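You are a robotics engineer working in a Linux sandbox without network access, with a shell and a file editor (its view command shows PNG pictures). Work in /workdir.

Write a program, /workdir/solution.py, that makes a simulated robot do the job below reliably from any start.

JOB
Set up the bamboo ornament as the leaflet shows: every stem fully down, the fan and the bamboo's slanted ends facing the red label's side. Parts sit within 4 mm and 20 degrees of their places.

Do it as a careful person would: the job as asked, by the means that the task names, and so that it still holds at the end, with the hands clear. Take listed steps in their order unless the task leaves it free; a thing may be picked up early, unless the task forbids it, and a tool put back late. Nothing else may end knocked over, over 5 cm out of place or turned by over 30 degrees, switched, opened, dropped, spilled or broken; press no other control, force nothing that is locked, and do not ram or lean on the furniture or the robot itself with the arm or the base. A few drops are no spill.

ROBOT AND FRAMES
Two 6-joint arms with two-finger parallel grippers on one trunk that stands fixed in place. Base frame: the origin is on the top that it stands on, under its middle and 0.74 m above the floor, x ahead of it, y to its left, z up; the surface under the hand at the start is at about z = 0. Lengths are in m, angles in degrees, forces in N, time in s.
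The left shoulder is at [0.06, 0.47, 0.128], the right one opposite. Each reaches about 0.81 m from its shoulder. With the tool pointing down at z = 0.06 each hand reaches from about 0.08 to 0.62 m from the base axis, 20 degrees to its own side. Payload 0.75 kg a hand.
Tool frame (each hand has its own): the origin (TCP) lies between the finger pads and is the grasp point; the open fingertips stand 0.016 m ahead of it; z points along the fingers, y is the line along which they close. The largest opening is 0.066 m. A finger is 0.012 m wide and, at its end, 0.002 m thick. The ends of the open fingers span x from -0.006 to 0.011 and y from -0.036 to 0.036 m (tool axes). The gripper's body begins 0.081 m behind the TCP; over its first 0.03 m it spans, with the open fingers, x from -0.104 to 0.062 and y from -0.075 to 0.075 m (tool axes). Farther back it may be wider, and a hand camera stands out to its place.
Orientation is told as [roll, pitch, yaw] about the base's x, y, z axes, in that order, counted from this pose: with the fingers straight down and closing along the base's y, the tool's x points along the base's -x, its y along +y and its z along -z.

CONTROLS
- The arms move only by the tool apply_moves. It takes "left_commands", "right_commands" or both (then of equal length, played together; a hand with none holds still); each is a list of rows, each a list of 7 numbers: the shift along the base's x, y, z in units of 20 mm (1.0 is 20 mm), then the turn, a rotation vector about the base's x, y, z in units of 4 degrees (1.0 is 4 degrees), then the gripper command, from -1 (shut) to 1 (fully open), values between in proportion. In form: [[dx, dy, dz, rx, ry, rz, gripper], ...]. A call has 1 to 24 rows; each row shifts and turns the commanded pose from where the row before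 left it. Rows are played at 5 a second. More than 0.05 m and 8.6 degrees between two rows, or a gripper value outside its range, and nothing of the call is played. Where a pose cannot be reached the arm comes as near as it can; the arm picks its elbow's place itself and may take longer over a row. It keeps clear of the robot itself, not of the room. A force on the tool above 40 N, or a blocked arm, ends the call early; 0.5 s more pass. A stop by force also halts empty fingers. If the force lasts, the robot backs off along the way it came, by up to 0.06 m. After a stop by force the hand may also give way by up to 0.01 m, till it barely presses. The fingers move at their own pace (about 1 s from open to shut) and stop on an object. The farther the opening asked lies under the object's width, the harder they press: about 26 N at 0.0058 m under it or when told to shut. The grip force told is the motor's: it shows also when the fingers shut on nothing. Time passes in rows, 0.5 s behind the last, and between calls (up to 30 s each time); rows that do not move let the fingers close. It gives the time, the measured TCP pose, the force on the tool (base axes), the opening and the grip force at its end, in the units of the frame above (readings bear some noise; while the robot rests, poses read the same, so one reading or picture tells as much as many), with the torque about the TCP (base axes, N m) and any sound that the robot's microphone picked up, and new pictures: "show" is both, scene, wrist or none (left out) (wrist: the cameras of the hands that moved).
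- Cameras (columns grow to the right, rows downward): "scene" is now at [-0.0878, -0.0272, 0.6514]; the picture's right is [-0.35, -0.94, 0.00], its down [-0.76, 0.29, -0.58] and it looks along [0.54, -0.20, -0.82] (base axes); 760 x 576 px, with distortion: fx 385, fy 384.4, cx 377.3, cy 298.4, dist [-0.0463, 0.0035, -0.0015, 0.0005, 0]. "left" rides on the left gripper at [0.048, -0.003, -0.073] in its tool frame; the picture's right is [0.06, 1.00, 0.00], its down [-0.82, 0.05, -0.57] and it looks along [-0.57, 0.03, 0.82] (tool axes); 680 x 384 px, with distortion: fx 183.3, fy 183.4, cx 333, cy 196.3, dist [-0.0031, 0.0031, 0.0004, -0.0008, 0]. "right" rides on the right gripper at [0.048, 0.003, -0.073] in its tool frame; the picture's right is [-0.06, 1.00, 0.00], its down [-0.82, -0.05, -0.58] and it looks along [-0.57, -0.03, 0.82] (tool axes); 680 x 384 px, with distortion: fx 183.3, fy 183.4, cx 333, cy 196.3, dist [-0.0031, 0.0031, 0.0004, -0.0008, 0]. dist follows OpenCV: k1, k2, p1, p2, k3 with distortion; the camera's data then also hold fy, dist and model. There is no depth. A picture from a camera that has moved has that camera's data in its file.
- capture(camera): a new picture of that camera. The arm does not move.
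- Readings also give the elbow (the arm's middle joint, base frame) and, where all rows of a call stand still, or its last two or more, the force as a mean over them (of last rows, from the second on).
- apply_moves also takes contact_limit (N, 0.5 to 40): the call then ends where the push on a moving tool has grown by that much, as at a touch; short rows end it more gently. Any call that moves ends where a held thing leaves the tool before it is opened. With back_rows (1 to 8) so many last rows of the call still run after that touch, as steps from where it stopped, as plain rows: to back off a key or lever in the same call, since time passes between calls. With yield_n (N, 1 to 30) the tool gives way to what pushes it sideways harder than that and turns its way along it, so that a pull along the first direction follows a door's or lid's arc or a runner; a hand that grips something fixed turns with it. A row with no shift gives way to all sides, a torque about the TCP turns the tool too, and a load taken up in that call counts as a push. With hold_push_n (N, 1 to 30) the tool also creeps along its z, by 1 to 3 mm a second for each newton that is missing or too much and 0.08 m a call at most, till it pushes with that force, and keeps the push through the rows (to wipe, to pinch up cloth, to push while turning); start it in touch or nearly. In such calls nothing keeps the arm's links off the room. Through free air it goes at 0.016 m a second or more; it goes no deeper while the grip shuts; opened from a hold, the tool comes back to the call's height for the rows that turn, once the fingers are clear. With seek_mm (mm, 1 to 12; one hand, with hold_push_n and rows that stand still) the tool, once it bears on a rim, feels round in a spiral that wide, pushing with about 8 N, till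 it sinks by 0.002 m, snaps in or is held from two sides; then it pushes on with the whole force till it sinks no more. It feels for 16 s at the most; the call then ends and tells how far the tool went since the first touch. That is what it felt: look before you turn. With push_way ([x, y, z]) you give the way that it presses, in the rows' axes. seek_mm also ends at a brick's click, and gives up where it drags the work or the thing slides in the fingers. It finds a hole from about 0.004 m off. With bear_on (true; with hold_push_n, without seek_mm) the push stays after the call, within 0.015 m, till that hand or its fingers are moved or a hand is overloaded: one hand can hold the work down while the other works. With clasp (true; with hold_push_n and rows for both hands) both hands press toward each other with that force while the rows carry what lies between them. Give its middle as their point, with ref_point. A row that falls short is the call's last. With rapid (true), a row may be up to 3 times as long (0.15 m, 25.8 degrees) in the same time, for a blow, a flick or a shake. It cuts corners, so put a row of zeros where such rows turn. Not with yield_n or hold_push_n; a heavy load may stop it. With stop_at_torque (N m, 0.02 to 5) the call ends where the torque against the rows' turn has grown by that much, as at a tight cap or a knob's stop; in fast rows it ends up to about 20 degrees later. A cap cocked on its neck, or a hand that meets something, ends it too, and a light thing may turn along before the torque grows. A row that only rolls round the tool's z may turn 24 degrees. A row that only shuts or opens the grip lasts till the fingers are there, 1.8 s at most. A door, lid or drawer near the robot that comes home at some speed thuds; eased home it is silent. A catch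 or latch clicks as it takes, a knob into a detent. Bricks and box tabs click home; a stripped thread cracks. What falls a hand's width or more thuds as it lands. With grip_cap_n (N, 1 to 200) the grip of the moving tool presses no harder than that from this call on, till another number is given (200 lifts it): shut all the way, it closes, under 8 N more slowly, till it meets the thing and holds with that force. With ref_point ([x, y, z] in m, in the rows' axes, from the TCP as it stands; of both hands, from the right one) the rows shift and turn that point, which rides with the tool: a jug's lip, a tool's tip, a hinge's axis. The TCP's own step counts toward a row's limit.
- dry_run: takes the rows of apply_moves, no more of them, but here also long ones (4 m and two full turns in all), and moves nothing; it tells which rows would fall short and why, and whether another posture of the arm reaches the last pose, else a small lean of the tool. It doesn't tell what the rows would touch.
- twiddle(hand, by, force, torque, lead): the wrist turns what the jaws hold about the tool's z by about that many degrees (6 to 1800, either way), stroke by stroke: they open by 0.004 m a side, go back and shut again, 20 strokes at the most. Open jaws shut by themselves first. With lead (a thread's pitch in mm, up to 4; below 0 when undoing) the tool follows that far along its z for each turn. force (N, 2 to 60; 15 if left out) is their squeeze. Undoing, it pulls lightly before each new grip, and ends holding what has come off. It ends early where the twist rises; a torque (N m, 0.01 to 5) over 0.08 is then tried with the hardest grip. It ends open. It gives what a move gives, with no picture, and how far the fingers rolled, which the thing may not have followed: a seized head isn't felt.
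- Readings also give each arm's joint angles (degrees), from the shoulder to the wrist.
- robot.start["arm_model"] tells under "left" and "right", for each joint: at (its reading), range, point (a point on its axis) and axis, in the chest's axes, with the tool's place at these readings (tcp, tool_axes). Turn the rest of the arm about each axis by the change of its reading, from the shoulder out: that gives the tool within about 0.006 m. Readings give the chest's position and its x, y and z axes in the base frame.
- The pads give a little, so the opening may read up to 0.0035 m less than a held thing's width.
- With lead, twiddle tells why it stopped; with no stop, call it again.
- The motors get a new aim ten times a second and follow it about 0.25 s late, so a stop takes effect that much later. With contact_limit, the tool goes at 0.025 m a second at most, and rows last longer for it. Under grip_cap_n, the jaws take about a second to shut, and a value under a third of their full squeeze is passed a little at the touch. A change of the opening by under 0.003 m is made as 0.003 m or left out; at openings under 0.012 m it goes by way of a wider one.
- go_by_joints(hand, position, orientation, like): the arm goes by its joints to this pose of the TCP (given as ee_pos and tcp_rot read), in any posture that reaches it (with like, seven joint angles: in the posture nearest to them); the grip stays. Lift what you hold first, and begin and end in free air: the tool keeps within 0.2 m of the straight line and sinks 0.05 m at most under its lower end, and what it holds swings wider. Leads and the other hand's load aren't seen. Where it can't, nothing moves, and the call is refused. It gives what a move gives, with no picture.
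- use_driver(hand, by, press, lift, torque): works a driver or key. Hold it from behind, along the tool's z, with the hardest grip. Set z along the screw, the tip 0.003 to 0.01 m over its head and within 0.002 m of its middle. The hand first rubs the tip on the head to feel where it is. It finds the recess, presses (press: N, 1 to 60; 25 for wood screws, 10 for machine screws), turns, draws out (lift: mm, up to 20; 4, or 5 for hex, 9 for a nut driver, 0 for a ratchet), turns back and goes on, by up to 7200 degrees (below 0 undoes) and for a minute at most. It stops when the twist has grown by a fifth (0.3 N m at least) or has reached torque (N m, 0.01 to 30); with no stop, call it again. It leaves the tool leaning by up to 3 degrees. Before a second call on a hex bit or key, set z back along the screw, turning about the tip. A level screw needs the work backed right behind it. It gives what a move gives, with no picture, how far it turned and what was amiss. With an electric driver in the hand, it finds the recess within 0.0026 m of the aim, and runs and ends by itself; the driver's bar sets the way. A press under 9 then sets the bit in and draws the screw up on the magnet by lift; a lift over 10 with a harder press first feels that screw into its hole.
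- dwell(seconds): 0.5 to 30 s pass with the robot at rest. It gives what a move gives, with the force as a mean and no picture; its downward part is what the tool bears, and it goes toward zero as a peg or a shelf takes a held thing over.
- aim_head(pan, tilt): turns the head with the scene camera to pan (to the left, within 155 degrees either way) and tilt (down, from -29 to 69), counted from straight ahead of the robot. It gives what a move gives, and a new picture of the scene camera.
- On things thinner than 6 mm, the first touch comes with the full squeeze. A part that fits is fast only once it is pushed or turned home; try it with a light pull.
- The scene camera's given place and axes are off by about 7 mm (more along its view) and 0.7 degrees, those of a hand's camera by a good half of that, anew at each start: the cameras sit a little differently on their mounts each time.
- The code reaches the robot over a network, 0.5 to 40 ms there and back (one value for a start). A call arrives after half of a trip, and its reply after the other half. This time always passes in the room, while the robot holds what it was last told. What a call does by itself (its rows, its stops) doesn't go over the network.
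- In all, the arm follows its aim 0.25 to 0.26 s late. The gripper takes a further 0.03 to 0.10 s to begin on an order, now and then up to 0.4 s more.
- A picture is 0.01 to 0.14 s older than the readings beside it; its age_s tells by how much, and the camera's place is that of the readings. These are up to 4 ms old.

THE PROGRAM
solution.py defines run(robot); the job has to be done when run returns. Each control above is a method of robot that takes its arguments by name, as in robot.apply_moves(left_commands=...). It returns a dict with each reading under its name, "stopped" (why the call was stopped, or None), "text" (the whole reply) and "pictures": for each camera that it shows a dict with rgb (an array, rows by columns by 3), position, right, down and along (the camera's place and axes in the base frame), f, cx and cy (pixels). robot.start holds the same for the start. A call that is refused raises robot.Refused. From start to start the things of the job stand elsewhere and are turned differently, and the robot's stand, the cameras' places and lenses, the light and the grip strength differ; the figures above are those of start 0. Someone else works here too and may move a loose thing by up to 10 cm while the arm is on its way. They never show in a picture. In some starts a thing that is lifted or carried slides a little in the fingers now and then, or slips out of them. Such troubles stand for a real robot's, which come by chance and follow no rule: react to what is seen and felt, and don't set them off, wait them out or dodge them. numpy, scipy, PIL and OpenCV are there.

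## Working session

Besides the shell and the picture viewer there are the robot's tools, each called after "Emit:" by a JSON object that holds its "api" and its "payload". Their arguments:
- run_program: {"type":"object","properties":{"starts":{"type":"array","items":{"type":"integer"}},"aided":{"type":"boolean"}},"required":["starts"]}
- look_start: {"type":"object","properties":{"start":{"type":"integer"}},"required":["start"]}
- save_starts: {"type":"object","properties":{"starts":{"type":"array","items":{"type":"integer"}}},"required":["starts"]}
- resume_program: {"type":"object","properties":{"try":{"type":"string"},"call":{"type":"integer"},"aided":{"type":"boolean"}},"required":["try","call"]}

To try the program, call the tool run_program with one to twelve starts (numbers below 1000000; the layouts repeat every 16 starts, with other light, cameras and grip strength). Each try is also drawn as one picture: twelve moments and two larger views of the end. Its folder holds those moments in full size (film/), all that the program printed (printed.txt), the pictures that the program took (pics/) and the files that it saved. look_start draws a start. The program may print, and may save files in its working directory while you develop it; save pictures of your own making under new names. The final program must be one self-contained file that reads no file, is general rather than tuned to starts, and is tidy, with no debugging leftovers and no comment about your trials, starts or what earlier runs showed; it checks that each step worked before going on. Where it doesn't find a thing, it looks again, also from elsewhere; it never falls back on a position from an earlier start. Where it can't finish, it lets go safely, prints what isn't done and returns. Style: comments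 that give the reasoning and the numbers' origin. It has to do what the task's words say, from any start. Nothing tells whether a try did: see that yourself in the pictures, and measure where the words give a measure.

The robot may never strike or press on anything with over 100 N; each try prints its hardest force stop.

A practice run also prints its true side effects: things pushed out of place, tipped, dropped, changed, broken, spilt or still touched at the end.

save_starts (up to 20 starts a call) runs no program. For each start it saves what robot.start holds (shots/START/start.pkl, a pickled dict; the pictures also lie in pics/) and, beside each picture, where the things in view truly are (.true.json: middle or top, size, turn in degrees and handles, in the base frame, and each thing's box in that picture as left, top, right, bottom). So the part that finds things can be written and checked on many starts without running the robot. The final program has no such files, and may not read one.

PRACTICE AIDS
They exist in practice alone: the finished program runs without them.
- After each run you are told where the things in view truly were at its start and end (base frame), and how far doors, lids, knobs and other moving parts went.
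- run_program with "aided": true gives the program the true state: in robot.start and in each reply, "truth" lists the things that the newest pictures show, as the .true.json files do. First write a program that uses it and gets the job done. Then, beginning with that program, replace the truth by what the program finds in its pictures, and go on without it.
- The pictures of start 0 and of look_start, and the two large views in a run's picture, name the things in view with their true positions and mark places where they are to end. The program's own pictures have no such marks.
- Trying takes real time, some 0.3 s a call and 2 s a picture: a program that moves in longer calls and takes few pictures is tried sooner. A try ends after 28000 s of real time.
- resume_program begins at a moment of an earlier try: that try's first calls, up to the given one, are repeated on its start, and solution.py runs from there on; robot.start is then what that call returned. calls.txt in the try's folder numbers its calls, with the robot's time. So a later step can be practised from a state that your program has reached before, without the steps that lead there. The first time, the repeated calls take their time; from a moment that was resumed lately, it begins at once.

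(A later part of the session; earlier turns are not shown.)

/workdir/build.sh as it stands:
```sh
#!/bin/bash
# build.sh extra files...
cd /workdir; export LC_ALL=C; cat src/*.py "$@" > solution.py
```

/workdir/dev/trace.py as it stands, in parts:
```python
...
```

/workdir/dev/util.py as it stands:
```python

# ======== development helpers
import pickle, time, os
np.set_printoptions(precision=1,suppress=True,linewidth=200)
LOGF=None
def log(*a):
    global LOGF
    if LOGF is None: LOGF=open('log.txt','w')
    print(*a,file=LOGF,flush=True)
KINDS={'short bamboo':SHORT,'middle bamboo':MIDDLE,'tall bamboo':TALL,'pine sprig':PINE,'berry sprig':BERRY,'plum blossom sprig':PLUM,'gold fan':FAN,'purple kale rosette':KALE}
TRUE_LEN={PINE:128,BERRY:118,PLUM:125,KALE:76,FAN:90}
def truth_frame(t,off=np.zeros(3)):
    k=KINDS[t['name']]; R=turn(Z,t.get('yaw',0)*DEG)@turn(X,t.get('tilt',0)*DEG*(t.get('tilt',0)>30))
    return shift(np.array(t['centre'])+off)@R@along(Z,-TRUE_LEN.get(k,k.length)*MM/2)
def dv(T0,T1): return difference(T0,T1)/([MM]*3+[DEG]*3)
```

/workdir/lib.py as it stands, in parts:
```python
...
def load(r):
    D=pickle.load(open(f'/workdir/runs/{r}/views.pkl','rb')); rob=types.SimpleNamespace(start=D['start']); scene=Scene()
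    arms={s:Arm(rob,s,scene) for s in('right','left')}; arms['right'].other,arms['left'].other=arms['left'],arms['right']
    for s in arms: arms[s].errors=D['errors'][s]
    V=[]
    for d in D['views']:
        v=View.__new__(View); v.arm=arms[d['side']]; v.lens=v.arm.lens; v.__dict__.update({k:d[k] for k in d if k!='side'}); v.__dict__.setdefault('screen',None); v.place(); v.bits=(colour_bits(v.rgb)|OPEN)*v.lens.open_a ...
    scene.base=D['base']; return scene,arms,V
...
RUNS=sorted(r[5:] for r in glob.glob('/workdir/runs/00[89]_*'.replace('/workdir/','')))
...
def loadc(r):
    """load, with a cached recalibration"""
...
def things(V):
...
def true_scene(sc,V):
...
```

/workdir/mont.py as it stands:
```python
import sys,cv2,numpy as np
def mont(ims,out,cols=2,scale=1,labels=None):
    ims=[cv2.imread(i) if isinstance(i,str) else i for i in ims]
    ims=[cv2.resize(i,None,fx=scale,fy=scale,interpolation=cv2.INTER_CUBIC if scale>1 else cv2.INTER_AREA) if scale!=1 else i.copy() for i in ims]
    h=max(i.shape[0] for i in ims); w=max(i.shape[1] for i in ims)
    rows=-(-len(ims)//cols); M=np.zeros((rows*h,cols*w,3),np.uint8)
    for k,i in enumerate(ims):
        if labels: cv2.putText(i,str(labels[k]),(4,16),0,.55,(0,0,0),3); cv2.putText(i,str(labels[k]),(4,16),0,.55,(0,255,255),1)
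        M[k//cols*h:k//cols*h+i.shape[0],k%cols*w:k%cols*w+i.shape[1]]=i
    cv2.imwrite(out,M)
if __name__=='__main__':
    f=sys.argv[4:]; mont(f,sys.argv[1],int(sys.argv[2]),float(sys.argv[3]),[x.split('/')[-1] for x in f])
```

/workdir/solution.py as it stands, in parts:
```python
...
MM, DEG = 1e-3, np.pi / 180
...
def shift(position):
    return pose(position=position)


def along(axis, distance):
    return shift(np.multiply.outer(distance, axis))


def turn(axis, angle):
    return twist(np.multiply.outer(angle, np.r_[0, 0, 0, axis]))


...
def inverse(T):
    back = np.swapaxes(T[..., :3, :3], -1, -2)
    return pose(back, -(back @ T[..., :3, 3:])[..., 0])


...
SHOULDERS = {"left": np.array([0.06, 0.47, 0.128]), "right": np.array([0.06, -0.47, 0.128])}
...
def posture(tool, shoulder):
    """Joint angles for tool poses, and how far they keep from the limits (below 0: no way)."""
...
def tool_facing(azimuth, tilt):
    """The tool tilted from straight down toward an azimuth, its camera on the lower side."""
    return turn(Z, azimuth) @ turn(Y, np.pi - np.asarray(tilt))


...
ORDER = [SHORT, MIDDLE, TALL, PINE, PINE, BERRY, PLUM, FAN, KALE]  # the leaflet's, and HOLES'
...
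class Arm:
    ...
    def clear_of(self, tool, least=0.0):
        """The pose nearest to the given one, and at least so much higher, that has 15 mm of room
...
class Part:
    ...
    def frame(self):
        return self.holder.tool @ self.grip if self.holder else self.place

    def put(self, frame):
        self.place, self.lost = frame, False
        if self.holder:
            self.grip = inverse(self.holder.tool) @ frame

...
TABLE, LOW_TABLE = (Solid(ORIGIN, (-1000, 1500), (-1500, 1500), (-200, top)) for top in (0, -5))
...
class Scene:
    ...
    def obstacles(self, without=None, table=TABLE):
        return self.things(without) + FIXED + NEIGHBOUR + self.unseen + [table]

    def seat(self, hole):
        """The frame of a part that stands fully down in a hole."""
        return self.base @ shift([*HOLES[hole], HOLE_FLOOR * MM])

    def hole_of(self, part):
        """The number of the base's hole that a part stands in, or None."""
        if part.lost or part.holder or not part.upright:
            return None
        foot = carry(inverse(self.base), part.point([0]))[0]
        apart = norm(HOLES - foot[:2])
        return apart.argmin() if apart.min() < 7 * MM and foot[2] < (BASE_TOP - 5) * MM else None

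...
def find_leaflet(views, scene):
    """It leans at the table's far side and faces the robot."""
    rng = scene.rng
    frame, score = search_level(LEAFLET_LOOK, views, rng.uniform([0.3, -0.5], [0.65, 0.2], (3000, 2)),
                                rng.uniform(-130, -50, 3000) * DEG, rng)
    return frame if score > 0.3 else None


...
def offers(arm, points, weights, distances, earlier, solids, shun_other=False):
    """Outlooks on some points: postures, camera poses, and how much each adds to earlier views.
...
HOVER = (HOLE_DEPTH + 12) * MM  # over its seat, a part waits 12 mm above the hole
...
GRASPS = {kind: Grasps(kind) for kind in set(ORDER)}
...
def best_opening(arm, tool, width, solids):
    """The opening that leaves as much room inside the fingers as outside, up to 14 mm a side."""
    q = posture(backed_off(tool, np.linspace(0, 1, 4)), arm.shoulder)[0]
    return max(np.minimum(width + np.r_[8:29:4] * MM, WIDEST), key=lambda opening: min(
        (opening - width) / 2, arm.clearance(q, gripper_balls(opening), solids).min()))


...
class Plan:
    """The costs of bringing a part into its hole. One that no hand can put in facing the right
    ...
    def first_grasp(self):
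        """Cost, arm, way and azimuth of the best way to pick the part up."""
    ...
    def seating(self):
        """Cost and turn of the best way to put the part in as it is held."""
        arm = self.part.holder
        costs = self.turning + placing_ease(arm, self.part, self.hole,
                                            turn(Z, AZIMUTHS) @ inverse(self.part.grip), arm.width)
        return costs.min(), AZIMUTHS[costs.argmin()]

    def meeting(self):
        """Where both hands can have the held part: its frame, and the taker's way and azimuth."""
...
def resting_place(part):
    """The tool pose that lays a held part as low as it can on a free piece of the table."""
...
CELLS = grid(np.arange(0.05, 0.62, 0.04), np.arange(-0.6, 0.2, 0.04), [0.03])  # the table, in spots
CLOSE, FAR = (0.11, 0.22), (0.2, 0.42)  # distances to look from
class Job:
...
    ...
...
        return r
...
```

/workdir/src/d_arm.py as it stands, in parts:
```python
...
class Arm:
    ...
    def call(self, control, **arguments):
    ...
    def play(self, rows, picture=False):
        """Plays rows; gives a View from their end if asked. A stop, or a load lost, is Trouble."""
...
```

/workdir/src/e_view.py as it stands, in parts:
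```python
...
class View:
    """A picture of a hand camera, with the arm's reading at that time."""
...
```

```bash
        arm.set_opening(0)
        if not arm.grips(width):
            self.let_go(arm, opening)
            if not giver:
                part.lost = True
            raise Trouble(f"the fingers did not close on the {kind.name}")
        out = way_out(part)
        part.pass_to(arm)
        # The fingers have centred it.
        part.grip[1, 3] -= carry(part.grip, GRASPS[kind].height[way] * MM * Z[None])[0, 1]
        if giver:
            self.let_go(giver, giver.width + 2 * SPARE)
        else:
            arm.lift(out)

    def let_go(self, arm, opening, picture=False):
        arm.set_opening(opening)
        if arm.load:
            arm.load.pass_to(None)
        return arm.glide(backed_off(arm.tool), picture)

    def measure(self, part, views):
        """Finds out how a held part sits in the fingers."""
        for scale in (1, 3):
            fit = locate(part.kind.look, grip_guess(part, scale), views, self.scene.rng, self.scene.things())
            if borne_out(fit) and (scale > 1 or fit.support > SURE):
                part.put(fit.frame)
                return fit
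        raise Unseen(f"the {part.kind.name} is not seen in the fingers")

    def sight(self, part, hole, watching):
        """Measures a held part against the base, with its own hand's camera and with the other
        one. That looks on from the side; it goes there first unless it is `watching` already."""
        arm = part.holder
        views = [arm.look()]
        if watching:
            views.append(arm.other.look())
        else:
            points = np.vstack([part.point([3, 15, 30, 45, part.kind.heart]),
                                carry(self.scene.base, HOLE_MOUTHS[[hole]] + 5 * MM * Z)])
            view = self.look_at(points, CLOSE, views, np.array([3, 2, 1, 1, 1, 2.0]))
            views += [view] if view else []
        track_base(views, self.scene)
        self.measure(part, views)

    def lower(self, part, hole):
        """Lowers a part into its hole in short steps, steering its foot till it is in. The joints
        are soft, so a foot on the rim shows as a push that grows by a few newtons a step."""
        arm, mouth = part.holder, carry(self.scene.base, HOLE_MOUTHS)[hole]
        free = []
        for _ in range(25):
            foot = part.point(0) - mouth
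            if foot[2] < LET_GO - HOLE_DEPTH * MM + 1.5 * MM:
                return
            aside = foot * [1, 1, 0] * (foot[2] > 0.5 * MM and norm(foot[:2]) > 0.5 * MM)
            if foot[2] < 4 * MM and norm(aside) > 1.2 * MM:
                down = 0
            else:
                down = 4 * MM if foot[2] < -6 * MM else 3 * MM
            arm.nudge(-aside - down * Z)
            if part.point(0)[2] > mouth[2] + 1 * MM and down:
                free.append(arm.force[2])
            elif free and arm.force[2] > np.median(free[-3:]) + (4 if foot[2] > -5 * MM else 8):
                return

    def insert(self, part, hole, turned):
        scene, arm = self.scene, part.holder

        def tool_at(height):
            return scene.seat(hole) @ turn(Z, turned) @ along(Z, height) @ inverse(part.grip)

        # It arrives well clear of its neighbours, as it is not yet known just how it is held.
        arm.other.park()
        arm.other.set_opening(WIDEST)
        arm.travel(posture(arm.clear_of(tool_at(HOVER), 10 * MM), arm.shoulder)[0])
        arm.ahead = [tool_at(HOVER), tool_at(LET_GO), backed_off(tool_at(LET_GO))]
        self.sight(part, hole, watching=False)
        for peck in range(4):
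            arm.settle(tool_at(HOVER + 10 * MM), (3, 3, 3))
            arm.glide(tool_at(HOVER))
            self.sight(part, hole, watching=peck != 2)
            self.lower(part, hole)
            self.sight(part, hole, watching=True)
            foot = part.point(0) - scene.seat(hole)[:3, 3]
            if foot[2] < (HOLE_DEPTH - 9) * MM and norm(foot[:2]) < 4 * MM:
                break
            arm.lift((HOVER + 8 * MM - foot[2]) * Z)
        else:
            raise Trouble(f"the {part.kind.name} did not go into its hole")
        view = self.let_go(arm, best_opening(arm, arm.tool, arm.width + 2 * MM, scene.obstacles()), picture=True)
        arm.ahead = []
        part.put(scene.seat(hole) @ turn(Z, heading(part.frame) - heading(scene.base)))
        self.verify([part], [view, arm.other.look()])

    def hand_over(self, plan):
        part, giver = plan.part, plan.part.holder
        frame, way, azimuth = plan.meeting()
        giver.other.park()
        giver.travel(posture(frame @ inverse(part.grip), giver.shoulder)[0])
        self.pick(giver.other, part, way, azimuth)

    def put_down(self, part):
        """Lays a held part on the table. It may roll, so it has to be looked for afterwards."""
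        arm, tool = part.holder, resting_place(part)
        arm.other.park()
        arm.travel(posture(shift(HOVER * Z) @ tool, arm.shoulder)[0])
        arm.glide(tool)
        self.let_go(arm, min(arm.width + 2 * SPARE, WIDEST))
        part.lost = True

    # ------------------------------------------------------------ the whole of it

    def advance(self, hole, whim):
        """Takes the next step toward filling a hole."""
        scene, kind = self.scene, ORDER[hole]
        if self.held and self.held.kind is not kind:
            self.put_down(self.held)
        parts = [part for part in scene.parts if part.kind is kind
                 and not (scene.hole_of(part) is not None and scene.done(scene.hole_of(part)))]
        if not self.held and (scene.unsure or all(part.lost for part in parts)):
            self.search()
            return
        if self.held:
            plan = Plan(self.arms, self.held, hole, whim)
        else:
            parts = [part for part in parts if part is scene.part_in(hole)] or parts
            plans = [Plan(self.arms, part, hole, whim) for part in parts if not part.lost]
            (cost, arm, way, azimuth), plan = min(((plan.first_grasp(), plan) for plan in plans),
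                                                  key=lambda entry: entry[0][0])
            if not np.isfinite(cost):
                plan.part.lost = True
                raise Trouble(f"no way was found to take the {kind.name}")
            self.pick(arm, plan.part, way, azimuth)
        cost, turned = plan.seating()
        if np.isfinite(cost):
            self.insert(plan.part, hole, turned)
        else:
            self.hand_over(plan)

    def recover(self, trouble):
        """Takes note of a part that has left the fingers, and draws a held one out of the base."""
        print("Trying again:", trouble)
        for arm in self.arms:
            arm.ahead, part = [], arm.load
            if part and arm.emptied():
                part.pass_to(None)
                part.lost = True
            elif part and isinstance(trouble, Unseen):
                self.put_down(part)
            elif part:
                foot = carry(inverse(self.scene.base), part.point([0]))[0]
                below = HOLE_FLOOR * MM + HOVER - foot[2]
                if np.abs(foot[:2]).max() < BASE_HALF * MM and below > 0:
                    arm.lift(below * Z)

    def fill(self, hole):
        troubles = 0
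        for _ in range(16):
            if self.scene.done(hole):
                return
            try:
                self.advance(hole, whim=min(0.7 * troubles, 3))
            except Trouble as trouble:
                troubles += 1
                try:
                    self.recover(trouble)
                except Trouble as further:
                    print("Still in trouble:", further)
        if not self.scene.done(hole):
            raise Trouble(f"the {ORDER[hole].name} could not be set")

    def missing(self):
        return [hole for hole in range(len(HOLES)) if not self.scene.done(hole)]

    def build(self):
        self.survey()
        for _ in range(3):
            for hole in self.missing():
                self.fill(hole)
            self.inspect()
            if not self.missing():
                return

    def leave(self):
        """Lets go of what is still held, and takes both hands away."""
        if self.held:
            self.put_down(self.held)
        for arm in self.arms:
            arm.park()


def run(robot):
    job = Job(robot)
    for stage in job.build, job.leave:
        try:
            stage()
        except Trouble as trouble:
            print("Giving up:", trouble)
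    missing = [ORDER[hole].name for hole in job.missing()]
    print("Not in place: " + ", ".join(missing) if missing else "The ornament is set up.")
EOF
python - <<'EOF'
def sub(p,*pairs):
    s=open(p).read()
    for a,b in pairs:
        assert s.count(a)==1,(p,a,s.count(a))
        s=s.replace(a,b)
    open(p,'w').write(s)
sub('/workdir/src/a_head.py',('''looks again and tries anew."""
''','''looks again and tries anew."""


class NoWay(Trouble):
    """An arm cannot get to where it was sent; it has not set out."""


class Unseen(Trouble):
    """The pictures do not show a part in the fingers that should have it."""
'''))
sub('/workdir/src/d_arm.py',
('raise Trouble(f"the {self.side} arm cannot be','raise NoWay(f"the {self.side} arm cannot be'),
('raise Trouble(f"no free way','raise NoWay(f"no free way'),
('''        if self.clearance(self.q) < 10 * MM:
            self.glide(self.clear_of(self.tool))
        way =''','''        self.get_clear()
        way ='''),
('''    def route(self, goal, rng):''','''    def get_clear(self):
        if self.clearance(self.q) < 10 * MM:
            self.glide(self.clear_of(self.tool))

    def route(self, goal, rng):'''),
('''    def set_opening(self, opening):
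        self.opening = opening
        self.play(self.still(1))
''','''    def lift(self, offset):
        """Moves by an offset, and on along it till the readings show that it has got there."""
        goal, way = self.tool[:3, 3] + offset, unit(offset)
        for _ in range(3):
            left = (goal - self.tool[:3, 3]) @ way
            if left < 3 * MM:
                return
            self.nudge(left * way)

    def set_opening(self, opening):
        if abs(opening - self.opening) > 1 * MM:
            self.opening = min(opening, WIDEST)
            self.play(self.still(1))

    def grips(self, width):
        """Whether the shut fingers have met something about that wide. The pads give up to 3.5 mm,
        and a sprig's head is thinner in places than its outline."""
        return width - 9 * MM < self.width < width + 4 * MM

    def emptied(self):
        return self.width < 0.4 * MM
'''),
('''        reply = getattr(self.robot, control)(**arguments)
''','''        try:
            reply = getattr(self.robot, control)(**arguments)
        except self.robot.Refused as refusal:
            raise Trouble(f"the robot refused a move: {refusal}") from None
'''))
sub('/workdir/src/f_scene.py',
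('''    def standing(self, without=None):''','''    @property
    def unsure(self):
        """Whether a part has gone missing and has not been looked for since."""
        return any(part.lost and part not in self.sought for part in self.parts)

    def mind_the_lost(self):
        """Keeps the arms above wherever a lost part may be: within 0.2 m of its last place, since
        things are moved by 0.1 m and may roll on, or anywhere if it was never seen."""
        self.sought = [part for part in self.parts if part.lost]
        self.unseen = UNSEEN[-1:] if self.leaflet is None else []
        for part in self.sought:
            height = (0, part.kind.length + STAND_FLOOR)
            self.unseen.append(Solid(ORIGIN, (-50, 800), (-750, 200), height) if part.place is None
                               else cylinder(shift(part.place[:3, 3] * [1, 1, 0]), 200, height))

    def standing(self, without=None):'''),
('''  # where there may be things not yet found
''','''  # where there may be things not yet found
        self.sought = []      # the parts that the last search did not find
'''),
("        if part.lost or part.holder or not part.upright:","        if part.lost or part.holder or not part.upright:"))
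EOF
cat > dev/trace.py <<'EOF'


# ======== development trace (not part of the final program)
import pickle, time, os, functools, traceback
np.set_printoptions(precision=1, suppress=True, linewidth=250)
_LOG = []
def log(*a):
    if not _LOG: _LOG.append(open('log.txt', 'w'))
    print(*a, file=_LOG[0], flush=True)
_T = dict(views=[], fits=[], time=0, truth=[], job=None, depth=0, calls=0)
_NAMES = {'purple kale rosette': 'kale rosette'}
def dv(a, b): return difference(a, b) / ([MM] * 3 + [DEG] * 3)
def _state(sc):
    return dict(base=sc.base, leaflet=sc.leaflet, stands={h: s.frame for h, s in sc.stands.items()},
                parts=[(None if p.frame is None else p.frame.copy(), p.lost, p.holder and p.holder.side) for p in sc.parts])
_call = Arm.call
def _call2(self, control, **k):
    r = _call(self, control, **k); _T['time'] = r['time']; _T['calls'] += 1
    if r.get('truth'): _T['truth'] = r['truth']
    if r.get('heard'): log('   HEARD', r['heard'], r['time'], 'call', _T['calls'])
    if r.get('stopped'): log('   STOPPED', r['stopped'], r['time'], 'call', _T['calls'], self.width, self.force)
    _T['reply'] = r
    return r
Arm.call = _call2
_vinit = View.__init__
def _vinit2(self, arm, reply):
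    _vinit(self, arm, reply); self.n = len(_T['views'])
    _T['views'].append(dict(tag=_T.get('tag', ''), side=arm.side, reading=self.reading, opening=self.opening, screen=self.screen, call=_T['calls'],
                            jpg=cv2.imencode('.png', self.rgb)[1], truth=reply.get('truth'), t=reply['time'], state=_state(arm.scene)))
View.__init__ = _vinit2
def _truth_of(part):
    sc = _T['job'].scene
    c = [t for t in _T['truth'] if _NAMES.get(t['name'], t['name']) == part.kind.name]
    b = [t for t in _T['truth'] if t['name'] == 'ornament base']
    if b: _T['off'] = sc.base[:3, 3] - np.array(b[0]['centre']) * [1, 1, 0]
    if not c or part.frame is None or 'off' not in _T: return ''
    L = {PINE: 128, BERRY: 118, PLUM: 125, KALE: 76}.get(part.kind, part.kind.length)
    mine = part.point(L / 2); t = min(c, key=lambda t: norm(t['centre'] + _T['off'] - mine))
    return 'TRUE-me %s tilt %s/%.0f yaw %s/%.0f' % ((t['centre'] + _T['off'] - mine) / MM, t.get('tilt'), np.arccos(part.frame[2, 2]) / DEG, t.get('yaw'), heading(part.frame) / DEG)
_locate = locate
def locate(look, guess, views, rng, solids):
    f = _locate(look, guess, views, rng, solids)
    name = next((k.name for k in ORDER if k.look is look), 'block')
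    _T['fits'].append(dict(name=name, views=[getattr(v, 'n', -1) for v in views], cams=[v.camera for v in views], guess=guess.frame, pivot=guess.pivot, spread=guess.spread, frame=f.frame, support=f.support, tag=_T.get('tag')))
    if _T.get('tag') not in ('take_stock', 'survey'):
        log('      fit#%d' % (len(_T['fits']) - 1), name, [getattr(v, 'n', -1) for v in views], '%.2f/%d' % (f.support, f.count), f.steps * guess.spread / ([MM] * 3 + [DEG] * 3))
    return f
_find_part = find_part
def find_part(kind, views, scene):
    f = _find_part(kind, views, scene)
    log('    find', kind.name, len(views), f and '%.2f/%d' % (f.support, f.count), f and f.frame[:3, 3] / MM, f and f.frame[:3, 2])
    return f
_calibrate = calibrate
def calibrate(arms, s):
    r = _calibrate(arms, s); _T['cal'] = r[1]; return r
_track = track_base
def track_base(views, scene):
    b = scene.base; r = _track(views, scene); d = dv(b, scene.base)[[0, 1, 5]]
    if not r or np.abs(d).max() > 1: log('      base', r, d)
    return r
def _wrap(cls, name, before=None, after=None):
    f = getattr(cls, name)
    @functools.wraps(f)
    def g(self, *a, **k):
        old = _T.get('tag'); 
        if before: _T['tag'] = name; log('[%.0f c%d cpu%.0f]' % (_T['time'], _T['calls'], time.process_time()), name, before(self, *a, **k))
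        try: r = f(self, *a, **k)
        finally: _T['tag'] = old
        if after: log('    ', name, '->', after(self, r, *a, **k))
        return r
    setattr(cls, name, g)
def _foot(job, part, hole): return (part.point(0) - carry(job.scene.base, HOLE_MOUTHS)[hole]) / MM
def _stock(j):
    return '\n' + '\n'.join('       %s %s %s' % (p.kind.name, 'LOST' if p.lost else '%s %s %.0f' % (p.frame[:3, 3] / MM, p.frame[:3, 2], heading(p.frame) / DEG), '') for p in j.scene.parts) + '\n       stands %s leaflet %s' % ([(h, s.frame[:2, 3] / MM) for h, s in j.scene.stands.items()], j.scene.leaflet is not None and (j.scene.leaflet[:2, 3] / MM, round(heading(j.scene.leaflet) / DEG)))
_wrap(Job, 'survey', lambda j: '', lambda j, r: (_T['cal'].round(2).tolist(), j.scene.base[:2, 3] / MM, heading(j.scene.base) / DEG, [a.errors[:6] / DEG for a in j.arms]))
_wrap(Job, 'take_stock', lambda j, v: len(v), lambda j, r, v: _stock(j))
_wrap(Job, 'search', lambda j: '')
_wrap(Job, 'inspect', lambda j: '', lambda j, r: j.missing())
_wrap(Job, 'fill', lambda j, h: '================ %d %s' % (h, ORDER[h].name))
_wrap(Job, 'pick', lambda j, arm, p, w, a: (arm.side, p.kind.name, 'h%d t%d d%d az%d' % (GRASPS[p.kind].height[w], GRASPS[p.kind].tilt[w], GRASPS[p.kind].depth[w], a * 10), _truth_of(p)),
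      lambda j, r, arm, p, w, a: 'width %.1f force %s' % (arm.width / MM, arm.force))
_wrap(Job, 'insert', lambda j, p, h, t: (p.holder.side, 'turned %.0f' % (t / DEG)))
_wrap(Job, 'hand_over', lambda j, p: '')
_wrap(Job, 'put_down', lambda j, p: '')
_wrap(Job, 'recover', lambda j, t: ('TROUBLE', t, [a.width for a in j.arms]))
_wrap(Job, 'sight', None, lambda j, r, p, h, watching: 'foot %s axis %s %s' % (_foot(j, p, h), p.frame[:2, 2] / DEG, _truth_of(p)))
_wrap(Job, 'check', None, lambda j, r, p, v: '%s %s z %.1f yaw %.1f %s' % (p.kind.name, r, p.frame[2, 3] / MM - HOLE_FLOOR, wrapped(heading(p.frame) - heading(j.scene.base)) / DEG, _truth_of(p)))
_wrap(Plan, 'first_grasp', None, lambda p, r: 'cost %.1f' % r[0])
_wrap(Plan, 'seating', None, lambda p, r: 'cost %.1f' % r[0])
_lower, _nudge, _settle, _setop = Job.lower, Arm.nudge, Arm.settle, Arm.set_opening
def _lower2(self, part, hole):
    _T['low'] = (self, part, hole); _T['steps'] = []
    try: return _lower(self, part, hole)
    finally: _T['low'] = None; log('     lower', ' '.join(_T['steps']))
def _nudge2(self, offset):
    _nudge(self, offset)
    if _T.get('low'): _T['steps'].append('(%.1f %.1f %.1f|%.1f)' % (*_foot(*_T['low']), self.force[2]))
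def _settle2(self, goal, within):
    a = dv(ORIGIN, inverse(goal) @ self.tool); n = _T['calls']; _settle(self, goal, within)
    log('       settle', a, _T['calls'] - n, dv(ORIGIN, inverse(goal) @ self.tool))
def _setop2(self, o):
    _setop(self, o)
    if o == 0: log('       shut %.1f' % (self.width / MM), _T['reply'][self.side + '_grasp_force'])
Job.lower, Arm.nudge, Arm.settle, Arm.set_opening = _lower2, _nudge2, _settle2, _setop2
_jinit = Job.__init__
def _jinit2(self, robot): _jinit(self, robot); _T['job'] = self
Job.__init__ = _jinit2
_run = run
def run(robot):
    try: _run(robot)
    except Exception: log(traceback.format_exc()); raise
    finally:
        j = _T['job']; log('END', _T['time'], _T['calls'], 'pictures', len(_T['views']), 'cpu', time.process_time(), j.missing())
        pickle.dump(dict(views=_T['views'], fits=_T['fits'], errors={a.side: a.errors for a in j.arms}, start=robot.start, base=j.scene.base), open('views.pkl', 'wb'))
EOF
./build.sh dev/trace.py && python -c "
import time; t=time.time(); import solution; print(time.time()-t)"; df -h /workdir | tail -1; du -sh runs
```

```text
2.75095796585083
/dev/vda        252G  3.0G   79G   4% /
1.3G	runs
```

```bash
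cd /workdir && python -m pyflakes solution.py 2>&1 | head; cat > t27.py <<'EOF'
from lib import *
r=[x for x in RUNS if x[-2:]==sys.argv[1]][0]
sc,arms,V=loadc(r); S=[v for v in V if v.tag=='survey']; true_scene(sc,V); A=list(arms.values())
t0=time.time(); L=find_leaflet(S,sc); print(dv(L,sc.leaflet),time.time()-t0)
for a in A: a.reading=(posture(shift([0.27,SHOULDERS[a.side][1],.36])@tool_facing(0,0),SHOULDERS[a.side])[0],shift([0.27,SHOULDERS[a.side][1],.36])@tool_facing(0,0))
t0=time.time(); q,c,g=offers(A[0],CELLS,np.ones(len(CELLS)),FAR,S,sc.things()); print(len(q),g.max(),time.time()-t0)
for hole,k in enumerate(ORDER):
    p=[p for p in sc.parts if p.kind is k and sc.hole_of(p) is None][0]; t0=time.time()
    plan=Plan(A,p,hole,0); c,arm,w,a=plan.first_grasp(); g=GRASPS[k]; t1=time.time()
    T=p.frame@g.tools[w,a]; op=best_opening(arm,T,g.width[w],sc.obstacles(p,LOW_TABLE))
    p.holder=arm; arm.load=p; p.grip=inverse(g.tools[w,a]); arm.width=g.width[w]
    s=plan.seating(); print(k.name,'%.1f'%c,arm.side,g.height[w],g.tilt[w],g.depth[w],a*10,'open +%.0f'%((op-g.width[w])/MM),'seat %.1f %.0f'%(s[0],s[1]/DEG),'%.1fs'%(t1-t0))
    if np.isfinite(s[0]):
        H=sc.seat(hole)@turn(Z,s[1])@along(Z,HOVER)@inverse(p.grip); t0=time.time(); print('    staging',dv(H,arm.clear_of(H,10*MM))[:3],'%.1fs'%(time.time()-t0))
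    if not np.isfinite(s[0]) or hole==8:
        t0=time.time()
        try: F,w,a=plan.meeting(); print('    meeting',F[:3,3]/MM,F[:3,2],g.height[w],g.tilt[w],g.depth[w],a*10,'%.1fs'%(time.time()-t0))
        except Trouble as e: print(e)
        t0=time.time(); T=resting_place(p); F=T@p.grip; print('    rest',F[:3,3]/MM,F[:3,2],'%.1fs'%(time.time()-t0))
    p.holder=arm.load=None; p.put(sc.seat(hole)); arm.width=.066
EOF
python t27.py 38; python t27.py 44
```

```text
python3.13: No module named pyflakes
[-0.  -1.4  0.   0.   0.  -0.2] 0.34783458709716797
60 24.944158081313983 0.3289756774902344
short bamboo 9.9 right 86.0 40.0 0.0 140 open +8 seat 6.2 240 0.4s
    staging [ 0.  0. 10.] 0.0s
middle bamboo 1.0 right 116.0 30.0 0.0 30 open +28 seat 0.4 0 0.5s
    staging [-10. -10.  10.] 0.0s
tall bamboo 7.5 right 146.0 50.0 -7.0 70 open +8 seat 2.5 0 0.6s
    staging [-10.   0.  10.] 0.0s
pine sprig 4.4 right 39.0 70.0 -7.0 270 open +12 seat 1.6 130 0.4s
    staging [ 0.  0. 10.] 0.1s
pine sprig 2.3 right 82.0 50.0 -7.0 270 open +24 seat 0.4 320 0.4s
    staging [ 0.  0. 10.] 0.1s
berry sprig 1.4 right 98.0 0.0 0.0 20 open +28 seat 1.3 340 0.4s
    staging [ 0. 10. 10.] 0.1s
plum blossom sprig 0.4 right 111.0 10.0 0.0 0 open +28 seat 0.3 30 0.6s
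    staging [  0. -10.  10.] 0.0s
gold fan 2.6 right 80.0 10.0 -7.0 180 open +20 seat 0.8 180 0.5s
    staging [ 0.  0. 10.] 0.1s
kale rosette 21.9 left 16.0 60.0 -7.0 20 open +8 seat inf 0 1.9s
    meeting [250.3   0.7  59. ] [-0.5 -0.3  0.8] 62.0 30.0 -7.0 200 1.2s
    rest [199.1 -13.9  16.2] [0.1 1.  0.1] 0.2s
[-1.9 -2.   0.   0.   0.   0.2] 0.4091606140136719
60 23.086345294438484 0.41397881507873535
short bamboo 9.4 left 86.0 50.0 -7.0 140 open +16 seat 6.9 50 0.6s
    staging [ 0. 10. 10.] 0.1s
middle bamboo 0.8 right 116.0 20.0 0.0 30 open +28 seat 0.4 0 0.8s
    staging [-10. -10.  10.] 0.1s
tall bamboo 5.9 left 90.0 40.0 -7.0 230 open +28 seat 4.1 0 0.9s
    staging [-22.  22.  10.] 0.1s
pine sprig 2.9 right 82.0 70.0 -7.0 270 open +20 seat 0.5 10 0.4s
    staging [ 0.  0. 10.] 0.1s
pine sprig 3.2 right 95.5 80.0 -7.0 270 open +20 seat 0.6 0 0.4s
    staging [ 0.  0. 10.] 0.1s
berry sprig 1.2 right 98.0 10.0 0.0 200 open +28 seat 1.1 280 0.4s
    staging [ 0. 10. 10.] 0.1s
plum blossom sprig 0.4 right 111.0 10.0 0.0 0 open +28 seat 0.3 30 0.6s
    staging [  0. -10.  10.] 0.0s
gold fan 1.8 right 80.0 10.0 -7.0 180 open +28 seat 0.8 180 0.5s
    staging [ 0.  0. 10.] 0.1s
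kale rosette 3.2 right 62.0 30.0 -7.0 290 open +23 seat 2.2 130 0.2s
    staging [10.  0. 10.] 0.1s
    meeting [208.5  60.1 147.2] [-0.3 -0.9 -0.2] 16.0 180.0 0.0 110 1.0s
    rest [ 180.3 -367.     7.2] [-0.6  0.7  0.3] 0.4s
```

Emit:
{"api": "run_program", "payload": {"starts": [0,15], "aided": true}}

```text
start 0: the program crashed; ended at 141 s after 35 calls; force stops 0; side effects: kado short is still touched; picture: runs/011_start0/film.png
truly, at the start (base frame, m): ornament base middle [0.3, -0.157, 0.034], turned -109.0 degrees; short bamboo middle [0.315, 0.073, 0.069], turned -118.0 degrees; middle bamboo middle [0.335, 0.021, 0.084], turned 2.0 degrees; tall bamboo middle [0.295, 0.124, 0.099], turned -33.0 degrees; pine sprig middle [0.382, -0.34, 0.015], turned 10.0 degrees; pine sprig middle [0.135, -0.268, 0.015], turned -168.0 degrees; plum blossom sprig middle [0.233, -0.391, 0.069], turned -92.0 degrees; berry sprig middle [0.235, -0.319, 0.065], turned -92.0 degrees; purple kale rosette middle [0.19, 0.094, 0.038], turned -163.0 degrees; gold fan middle [0.26, 0.008, 0.051], turned -28.0 degrees; wiring chart middle [0.601, 0.54, 0.163], turned -90.0 degrees; sprig stand middle [0.272, -0.356, 0.014], turned -92.0 degrees; blue plug middle [0.328, 0.392, 0.007], turned -90.0 degrees; yellow plug middle [0.33, 0.336, 0.007], turned -90.0 degrees; yellow plug middle [0.33, 0.216, 0.007], turned -90.0 degrees; yellow lead middle [0.22, 0.276, 0.003]
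truly, at the end (base frame, m): ornament base middle [0.3, -0.157, 0.034], turned -109.0 degrees; short bamboo middle [0.3, -0.175, 0.168], turned -109.0 degrees; middle bamboo middle [0.335, 0.021, 0.084], turned 2.0 degrees; tall bamboo middle [0.295, 0.124, 0.099], turned -33.0 degrees; pine sprig middle [0.382, -0.34, 0.015], turned 10.0 degrees; pine sprig middle [0.135, -0.268, 0.015], turned -168.0 degrees; plum blossom sprig middle [0.233, -0.391, 0.069], turned -92.0 degrees; berry sprig middle [0.235, -0.319, 0.065], turned -92.0 degrees; purple kale rosette middle [0.19, 0.094, 0.038], turned -163.0 degrees; gold fan middle [0.26, 0.008, 0.051], turned -28.0 degrees; sprig stand middle [0.272, -0.356, 0.014], turned -92.0 degrees; ornament leaflet middle [0.553, -0.119, 0.133], turned -80.0 degrees; bamboo stand middle [0.283, 0.06, 0.014], turned -68.0 degrees; blue plug middle [0.328, 0.392, 0.007], turned -90.0 degrees; yellow plug middle [0.33, 0.336, 0.007], turned -90.0 degrees; yellow lead middle [0.22, 0.276, 0.003]
Traceback (most recent call last):
  File "solution.py", line 2300, in run
    try: _run(robot)
         ~~~~^^^^^^^
  File "solution.py", line 2186, in run
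    stage()
    ~~~~~^^
  File "solution.py", line 2169, in build
    self.fill(hole)
    ~~~~~~~~~^^^^^^
  File "solution.py", line 2257, in g
    try: r = f(self, *a, **k)
             ~^^^^^^^^^^^^^^^
  File "solution.py", line 2152, in fill
    self.advance(hole, whim=min(0.7 * troubles, 3))
    ~~~~~~~~~~~~^^^^^^^^^^^^^^^^^^^^^^^^^^^^^^^^^^^
  File "solution.py", line 2126, in advance
    self.insert(plan.part, hole, turned)
    ~~~~~~~~~~~^^^^^^^^^^^^^^^^^^^^^^^^^
  File "solution.py", line 2257, in g
    try: r = f(self, *a, **k)
             ~^^^^^^^^^^^^^^^
  File "solution.py", line 2067, in insert
    self.sight(part, hole, watching=False)
    ~~~~~~~~~~^^^^^^^^^^^^^^^^^^^^^^^^^^^^
  File "solution.py", line 2257, in g
    try: r = f(self, *a, **k)
             ~^^^^^^^^^^^^^^^
  File "solution.py", line 2025, in sight
    views = [arm.look()]
             ~~~~~~~~^^
  File "solution.py", line 650, in look
    return View(self, self.call("capture", camera=self.side))
                      ~~~~~~~~~^^^^^^^^^^^^^^^^^^^^^^^^^^^^^
  File "solution.py", line 2208, in _call2
    r = _call(self, control, **k); _T['time'] = r['time']; _T['calls'] += 1
  File "solution.py", line 614, in call
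    self.take_reading(reply)
    ~~~~~~~~~~~~~~~~~^^^^^^^
  File "solution.py", line 548, in take_reading
    joints = np.delete(reply[self.side + "_joint angles"], 2) * DEG
                       ~~~~~^^^^^^^^^^^^^^^^^^^^^^^^^^^^^
KeyError: 'right_joint angles'

start 15: the program crashed; ended at 184 s after 41 calls; force stops 0; side effects: kado short is still touched; picture: runs/011_start15/film.png
truly, at the start (base frame, m): ornament base middle [0.302, -0.169, 0.034], turned -88.0 degrees; short bamboo middle [0.187, 0.038, 0.069], turned -142.0 degrees; middle bamboo middle [0.185, -0.017, 0.084], turned -22.0 degrees; tall bamboo middle [0.189, 0.093, 0.099], turned -57.0 degrees; pine sprig middle [0.171, -0.158, 0.015], turned -7.0 degrees; pine sprig middle [0.156, -0.335, 0.015], turned -162.0 degrees; plum blossom sprig middle [0.266, -0.433, 0.069], turned -87.0 degrees; berry sprig middle [0.263, -0.361, 0.065], turned -87.0 degrees; purple kale rosette middle [0.086, -0.142, 0.038], turned 156.0 degrees; gold fan middle [0.111, 0.001, 0.051], turned -52.0 degrees; blue plug middle [0.328, 0.392, 0.007], turned -90.0 degrees; wiring chart middle [0.601, 0.54, 0.163], turned -90.0 degrees; yellow plug middle [0.33, 0.336, 0.007], turned -90.0 degrees; yellow plug middle [0.33, 0.216, 0.007], turned -90.0 degrees; yellow lead middle [0.219, 0.276, 0.003]; sprig stand middle [0.302, -0.395, 0.014], turned -87.0 degrees
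truly, at the end (base frame, m): ornament base middle [0.302, -0.169, 0.034], turned -88.0 degrees; short bamboo middle [0.306, -0.184, 0.159], turned -88.0 degrees; middle bamboo middle [0.185, -0.018, 0.084], turned -23.0 degrees; tall bamboo middle [0.189, 0.092, 0.099], turned -58.0 degrees; pine sprig middle [0.171, -0.158, 0.015], turned -7.0 degrees; pine sprig middle [0.156, -0.335, 0.015], turned -162.0 degrees; plum blossom sprig middle [0.266, -0.433, 0.069], turned -87.0 degrees; berry sprig middle [0.263, -0.361, 0.065], turned -87.0 degrees; purple kale rosette middle [0.086, -0.142, 0.038], turned 156.0 degrees; gold fan middle [0.11, 0.0, 0.051], turned -53.0 degrees; ornament leaflet middle [0.537, -0.235, 0.133], turned -87.0 degrees; sprig stand middle [0.302, -0.395, 0.014], turned -87.0 degrees; bamboo stand middle [0.152, 0.038, 0.014], turned -93.0 degrees; blue plug middle [0.328, 0.392, 0.007], turned -90.0 degrees; yellow plug middle [0.33, 0.336, 0.007], turned -90.0 degrees; yellow lead middle [0.219, 0.276, 0.003]
Traceback (most recent call last):
  File "solution.py", line 2300, in run
    try: _run(robot)
         ~~~~^^^^^^^
  File "solution.py", line 2186, in run
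    stage()
    ~~~~~^^
  File "solution.py", line 2169, in build
    self.fill(hole)
    ~~~~~~~~~^^^^^^
  File "solution.py", line 2257, in g
    try: r = f(self, *a, **k)
             ~^^^^^^^^^^^^^^^
  File "solution.py", line 2152, in fill
    self.advance(hole, whim=min(0.7 * troubles, 3))
    ~~~~~~~~~~~~^^^^^^^^^^^^^^^^^^^^^^^^^^^^^^^^^^^
  File "solution.py", line 2126, in advance
    self.insert(plan.part, hole, turned)
    ~~~~~~~~~~~^^^^^^^^^^^^^^^^^^^^^^^^^
  File "solution.py", line 2257, in g
    try: r = f(self, *a, **k)
             ~^^^^^^^^^^^^^^^
  File "solution.py", line 2067, in insert
    self.sight(part, hole, watching=False)
    ~~~~~~~~~~^^^^^^^^^^^^^^^^^^^^^^^^^^^^
  File "solution.py", line 2257, in g
    try: r = f(self, *a, **k)
             ~^^^^^^^^^^^^^^^
  File "solution.py", line 2025, in sight
    views = [arm.look()]
             ~~~~~~~~^^
  File "solution.py", line 650, in look
    return View(self, self.call("capture", camera=self.side))
                      ~~~~~~~~~^^^^^^^^^^^^^^^^^^^^^^^^^^^^^
  File "solution.py", line 2208, in _call2
    r = _call(self, control, **k); _T['time'] = r['time']; _T['calls'] += 1
  File "solution.py", line 614, in call
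    self.take_reading(reply)
    ~~~~~~~~~~~~~~~~~^^^^^^^
  File "solution.py", line 548, in take_reading
    joints = np.delete(reply[self.side + "_joint angles"], 2) * DEG
                       ~~~~~^^^^^^^^^^^^^^^^^^^^^^^^^^^^^
KeyError: 'right_joint angles'
```

```bash
cd /workdir && wc -l src/*.py; cat runs/011_start0/log.txt runs/011_start15/log.txt | cut -c1-330
```

```text
    96 src/a_head.py
   137 src/b_kin.py
    88 src/bb_looks.py
   198 src/c_parts.py
   268 src/d_arm.py
   217 src/e_view.py
   139 src/f_scene.py
   404 src/g_find.py
   255 src/h_plan.py
   388 src/i_job.py
  2190 total
[0 c0 cpu2] survey 
[85 c21 cpu10] take_stock 15
    find tall bamboo 15 0.62/516 [296.4 120.6   7.1] [0. 0. 1.]
    find middle bamboo 15 0.67/601 [337.4  19.3   6.3] [-0.  0.  1.]
    find pine sprig 15 0.89/275 [ 372.9 -278.1   15.3] [ 0.2 -1.  -0. ]
    find pine sprig 15 0.82/243 [ 149.6 -331.7   14.9] [-0.2  1.   0. ]
    find short bamboo 15 0.61/401 [316.6  71.7   6.4] [-0. -0.  1.]
    find plum blossom sprig 15 0.73/222 [ 234.3 -397.7   11. ] [0.  0.1 1. ]
    find berry sprig 15 0.83/222 [ 237.  -320.8    5.7] [ 0. -0.  1.]
    find gold fan 15 0.65/211 [262.5   7.1   5.3] [-0. -0.  1.]
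    find kale rosette 15 0.91/166 [191.   92.4   0.8] [-0. -0.  1.]
     take_stock -> 
       short bamboo [316.6  71.9   6.4] [-0. -0.  1.] -116 
       middle bamboo [337.2  19.6   6.3] [-0.  0.  1.] 0 
       tall bamboo [296.4 120.6   7.1] [0. 0. 1.] -32 
       pine sprig [ 372.9 -278.1   15.2] [ 0.2 -1.  -0. ] 10 
       pine sprig [ 149.6 -331.7   14.9] [-0.2  1.   0. ] 12 
       berry sprig [ 237.2 -320.6    5.6] [ 0. -0.  1.] 93 
       plum blossom sprig [ 234.9 -392.6    5.5] [-0.  0.  1.] 150 
       gold fan [262.7   7.1   5. ] [-0. -0.  1.] 154 
       kale rosette [191.   92.4   0.8] [-0. -0.  1.] -19 
       stands [((83, 64), array([284.2,  58.1])), ((64, 64), array([ 273.8, -357.3]))] leaflet (array([ 460.6, -135.1]), -81)
     survey -> ([0.29, 0.24, 0.33, 0.31, 0.27, 0.35, 0.27, 0.29, 0.44, 0.23, 0.44, 0.43, 0.46, 0.35, 0.27], array([ 301.6, -158.5]), np.float64(-108.93361908882856), [array([ 0.7,  0.2, -0.2, -2.1, -0.3, -1.8]), array([ 0.2, -0. , -0.4, -0.8, -0.1, -3.4])])
[85 c21 cpu41] fill ================ 0 short bamboo
     first_grasp -> cost 2.7
[85 c21 cpu42] pick ('right', 'short bamboo', 'h86 t60 d-7 az130', 'TRUE-me [0.1 0.1 0.1] tilt 0/0 yaw -118.0/-116')
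      fit#40 short bamboo [15] 0.76/161 [-0.2 -0.5 -0.2  1.3  0.5 -2.6]
       settle [ 5.9 -4.6  4.8 -1.5  1.4 -2.2] 3 [ 3.2  0.2  2.9  0.2  0.1 -0.3]
       settle [-0.6 -1.4  1.   0.2  0.1  0.3] 0 [-0.6 -1.4  1.   0.2  0.1  0.3]
       shut 26.0 25.9
     pick -> width 26.0 force [ 0.3  1.  -5.7]
     seating -> cost 0.1
[137 c33 cpu44] insert ('right', 'turned 0')
Traceback (most recent call last):
  File "solution.py", line 2300, in run
    try: _run(robot)
         ~~~~^^^^^^^
  File "solution.py", line 2186, in run
    stage()
    ~~~~~^^
  File "solution.py", line 2169, in build
    self.fill(hole)
    ~~~~~~~~~^^^^^^
  File "solution.py", line 2257, in g
    try: r = f(self, *a, **k)
             ~^^^^^^^^^^^^^^^
  File "solution.py", line 2152, in fill
    self.advance(hole, whim=min(0.7 * troubles, 3))
    ~~~~~~~~~~~~^^^^^^^^^^^^^^^^^^^^^^^^^^^^^^^^^^^
  File "solution.py", line 2126, in advance
    self.insert(plan.part, hole, turned)
    ~~~~~~~~~~~^^^^^^^^^^^^^^^^^^^^^^^^^
  File "solution.py", line 2257, in g
    try: r = f(self, *a, **k)
             ~^^^^^^^^^^^^^^^
  File "solution.py", line 2067, in insert
    self.sight(part, hole, watching=False)
    ~~~~~~~~~~^^^^^^^^^^^^^^^^^^^^^^^^^^^^
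  File "solution.py", line 2257, in g
    try: r = f(self, *a, **k)
             ~^^^^^^^^^^^^^^^
  File "solution.py", line 2025, in sight
    views = [arm.look()]
             ~~~~~~~~^^
  File "solution.py", line 650, in look
    return View(self, self.call("capture", camera=self.side))
                      ~~~~~~~~~^^^^^^^^^^^^^^^^^^^^^^^^^^^^^
  File "solution.py", line 2208, in _call2
    r = _call(self, control, **k); _T['time'] = r['time']; _T['calls'] += 1
  File "solution.py", line 614, in call
    self.take_reading(reply)
    ~~~~~~~~~~~~~~~~~^^^^^^^
  File "solution.py", line 548, in take_reading
    joints = np.delete(reply[self.side + "_joint angles"], 2) * DEG
                       ~~~~~^^^^^^^^^^^^^^^^^^^^^^^^^^^^^
KeyError: 'right_joint angles'

END 140.7 34 pictures 16 cpu 43.944161116 [0, 1, 2, 3, 4, 5, 6, 7, 8]
[0 c0 cpu2] survey 
[97 c24 cpu11] take_stock 15
    find tall bamboo 15 0.67/404 [192.7  91.3   5.4] [-0. -0.  1.]
    find middle bamboo 15 0.68/610 [188.2 -18.9   6. ] [-0. -0.  1.]
    find pine sprig 15 0.92/284 [ 176.8 -397.9   15.6] [-0.3  1.  -0. ]
    find pine sprig 15 0.86/277 [182.7 -96.3  15.5] [-0.1 -1.   0. ]
    find short bamboo 15 0.61/283 [189.3  35.8   5. ] [0. 0. 1.]
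    find plum blossom sprig 15 0.84/230 [ 267.1 -435.     6.4] [-0. -0.  1.]
    find berry sprig 15 0.86/239 [ 264.4 -363.1    5.5] [-0. -0.  1.]
    find gold fan 15 0.55/165 [114.1  -0.6   6.6] [-0. -0.  1.]
    find kale rosette 15 0.98/189 [  89.  -143.7   -0.1] [-0.  0.  1.]
    find gold fan 18 0.85/221 [115.   -0.8   4.3] [-0. -0.  1.]
     take_stock -> 
       short bamboo [190.9  35.8   5.3] [-0.  0.  1.] -140 
       middle bamboo [188.5 -19.5   5.7] [-0. -0.  1.] -23 
       tall bamboo [193.3  90.9   5.2] [-0.  0.  1.] -55 
       pine sprig [ 176.8 -397.9   15.7] [-0.3  1.  -0. ] 17 
       pine sprig [182.4 -96.5  14.7] [-0.1 -1.   0. ] -8 
       berry sprig [ 264.4 -363.1    5.5] [-0. -0.  1.] 84 
       plum blossom sprig [ 267.  -435.1    6.5] [-0. -0.  1.] -72 
       gold fan [115.   -1.    4.8] [-0. -0.  1.] -57 
       kale rosette [  88.8 -143.9   -0.2] [-0. -0.  1.] 43 
       stands [((83, 64), array([155.5,  37.3])), ((64, 64), array([ 303.7, -397.7]))] leaflet (array([ 445.5, -242.3]), -88)
     survey -> ([0.34, 0.4, 0.34, 0.33, 0.28, 0.35, 0.35, 0.37, 0.31, 0.19, 0.33, 0.28, 0.23, 0.29, 0.33], array([ 303.8, -171.3]), np.float64(-87.88850015995521), [array([ 0.5,  0. , -0.3, -1.7, -0.1, -1.3]), array([ 0.5,  0. , -0.2, -2.2, -1. ,  0.8])])
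[150 c30 cpu50] fill ================ 0 short bamboo
     first_grasp -> cost 3.4
[150 c30 cpu51] pick ('right', 'short bamboo', 'h86 t0 d0 az80', 'TRUE-me [-1.9 -0.5  1.2] tilt 0/0 yaw -142.0/-140')
      fit#49 short bamboo [18] 0.73/193 [ 0.6 -1.   1.9  0.4 -0.3 -1.9]
       settle [-2.5 -2.3 14.5  1.2 -1.2 -2.1] 1 [ 0.8  0.2  5.4  0.4 -0.4 -0.3]
       settle [-1.7 -0.2  1.  -0.2 -0.4  0.3] 0 [-1.7 -0.2  1.  -0.2 -0.4  0.3]
       shut 26.4 24.4
     pick -> width 26.4 force [-0.3 -1.9 -4.7]
     seating -> cost 0.1
[178 c38 cpu51] insert ('right', 'turned 0')
Traceback (most recent call last):
  File "solution.py", line 2300, in run
    try: _run(robot)
         ~~~~^^^^^^^
  File "solution.py", line 2186, in run
    stage()
    ~~~~~^^
  File "solution.py", line 2169, in build
    self.fill(hole)
    ~~~~~~~~~^^^^^^
  File "solution.py", line 2257, in g
    try: r = f(self, *a, **k)
             ~^^^^^^^^^^^^^^^
  File "solution.py", line 2152, in fill
    self.advance(hole, whim=min(0.7 * troubles, 3))
    ~~~~~~~~~~~~^^^^^^^^^^^^^^^^^^^^^^^^^^^^^^^^^^^
  File "solution.py", line 2126, in advance
    self.insert(plan.part, hole, turned)
    ~~~~~~~~~~~^^^^^^^^^^^^^^^^^^^^^^^^^
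  File "solution.py", line 2257, in g
    try: r = f(self, *a, **k)
             ~^^^^^^^^^^^^^^^
  File "solution.py", line 2067, in insert
    self.sight(part, hole, watching=False)
    ~~~~~~~~~~^^^^^^^^^^^^^^^^^^^^^^^^^^^^
  File "solution.py", line 2257, in g
    try: r = f(self, *a, **k)
             ~^^^^^^^^^^^^^^^
  File "solution.py", line 2025, in sight
    views = [arm.look()]
             ~~~~~~~~^^
  File "solution.py", line 650, in look
    return View(self, self.call("capture", camera=self.side))
                      ~~~~~~~~~^^^^^^^^^^^^^^^^^^^^^^^^^^^^^
  File "solution.py", line 2208, in _call2
    r = _call(self, control, **k); _T['time'] = r['time']; _T['calls'] += 1
  File "solution.py", line 614, in call
    self.take_reading(reply)
    ~~~~~~~~~~~~~~~~~^^^^^^^
  File "solution.py", line 548, in take_reading
    joints = np.delete(reply[self.side + "_joint angles"], 2) * DEG
                       ~~~~~^^^^^^^^^^^^^^^^^^^^^^^^^^^^^
KeyError: 'right_joint angles'

END 183.9 40 pictures 19 cpu 52.325495382 [0, 1, 2, 3, 4, 5, 6, 7, 8]
```

```bash
cd /workdir && python - <<'EOF'
def sub(p,*pairs):
    s=open(p).read()
    for a,b in pairs:
        assert s.count(a)==1,(p,a,s.count(a))
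        s=s.replace(a,b)
    open(p,'w').write(s)
sub('src/d_arm.py',('return View(self, self.call("capture", camera=self.side))','return self.play([], picture=True)'))
sub('dev/trace.py',("    _T['reply'] = r\n","    _T['reply'] = r; _T['moves'].append((self.side, k.get(self.side + '_commands'), self.reading, self.force, self.width, r['time'], r['stopped'], _T.get('tag'), self.load and self.load.kind.name))\n"),
("_T = dict(views=[], ","_T = dict(views=[], moves=[], "),("fits=_T['fits'], ","fits=_T['fits'], moves=_T['moves'], "))
EOF
cat > sub.py <<'EOF'
def sub(p,*pairs):
    s=open(p).read()
    for a,b in pairs:
        assert s.count(a)==1,(p,a,s.count(a))
        s=s.replace(a,b)
    open(p,'w').write(s)
EOF
./build.sh dev/trace.py
```

```text
(no output)
```

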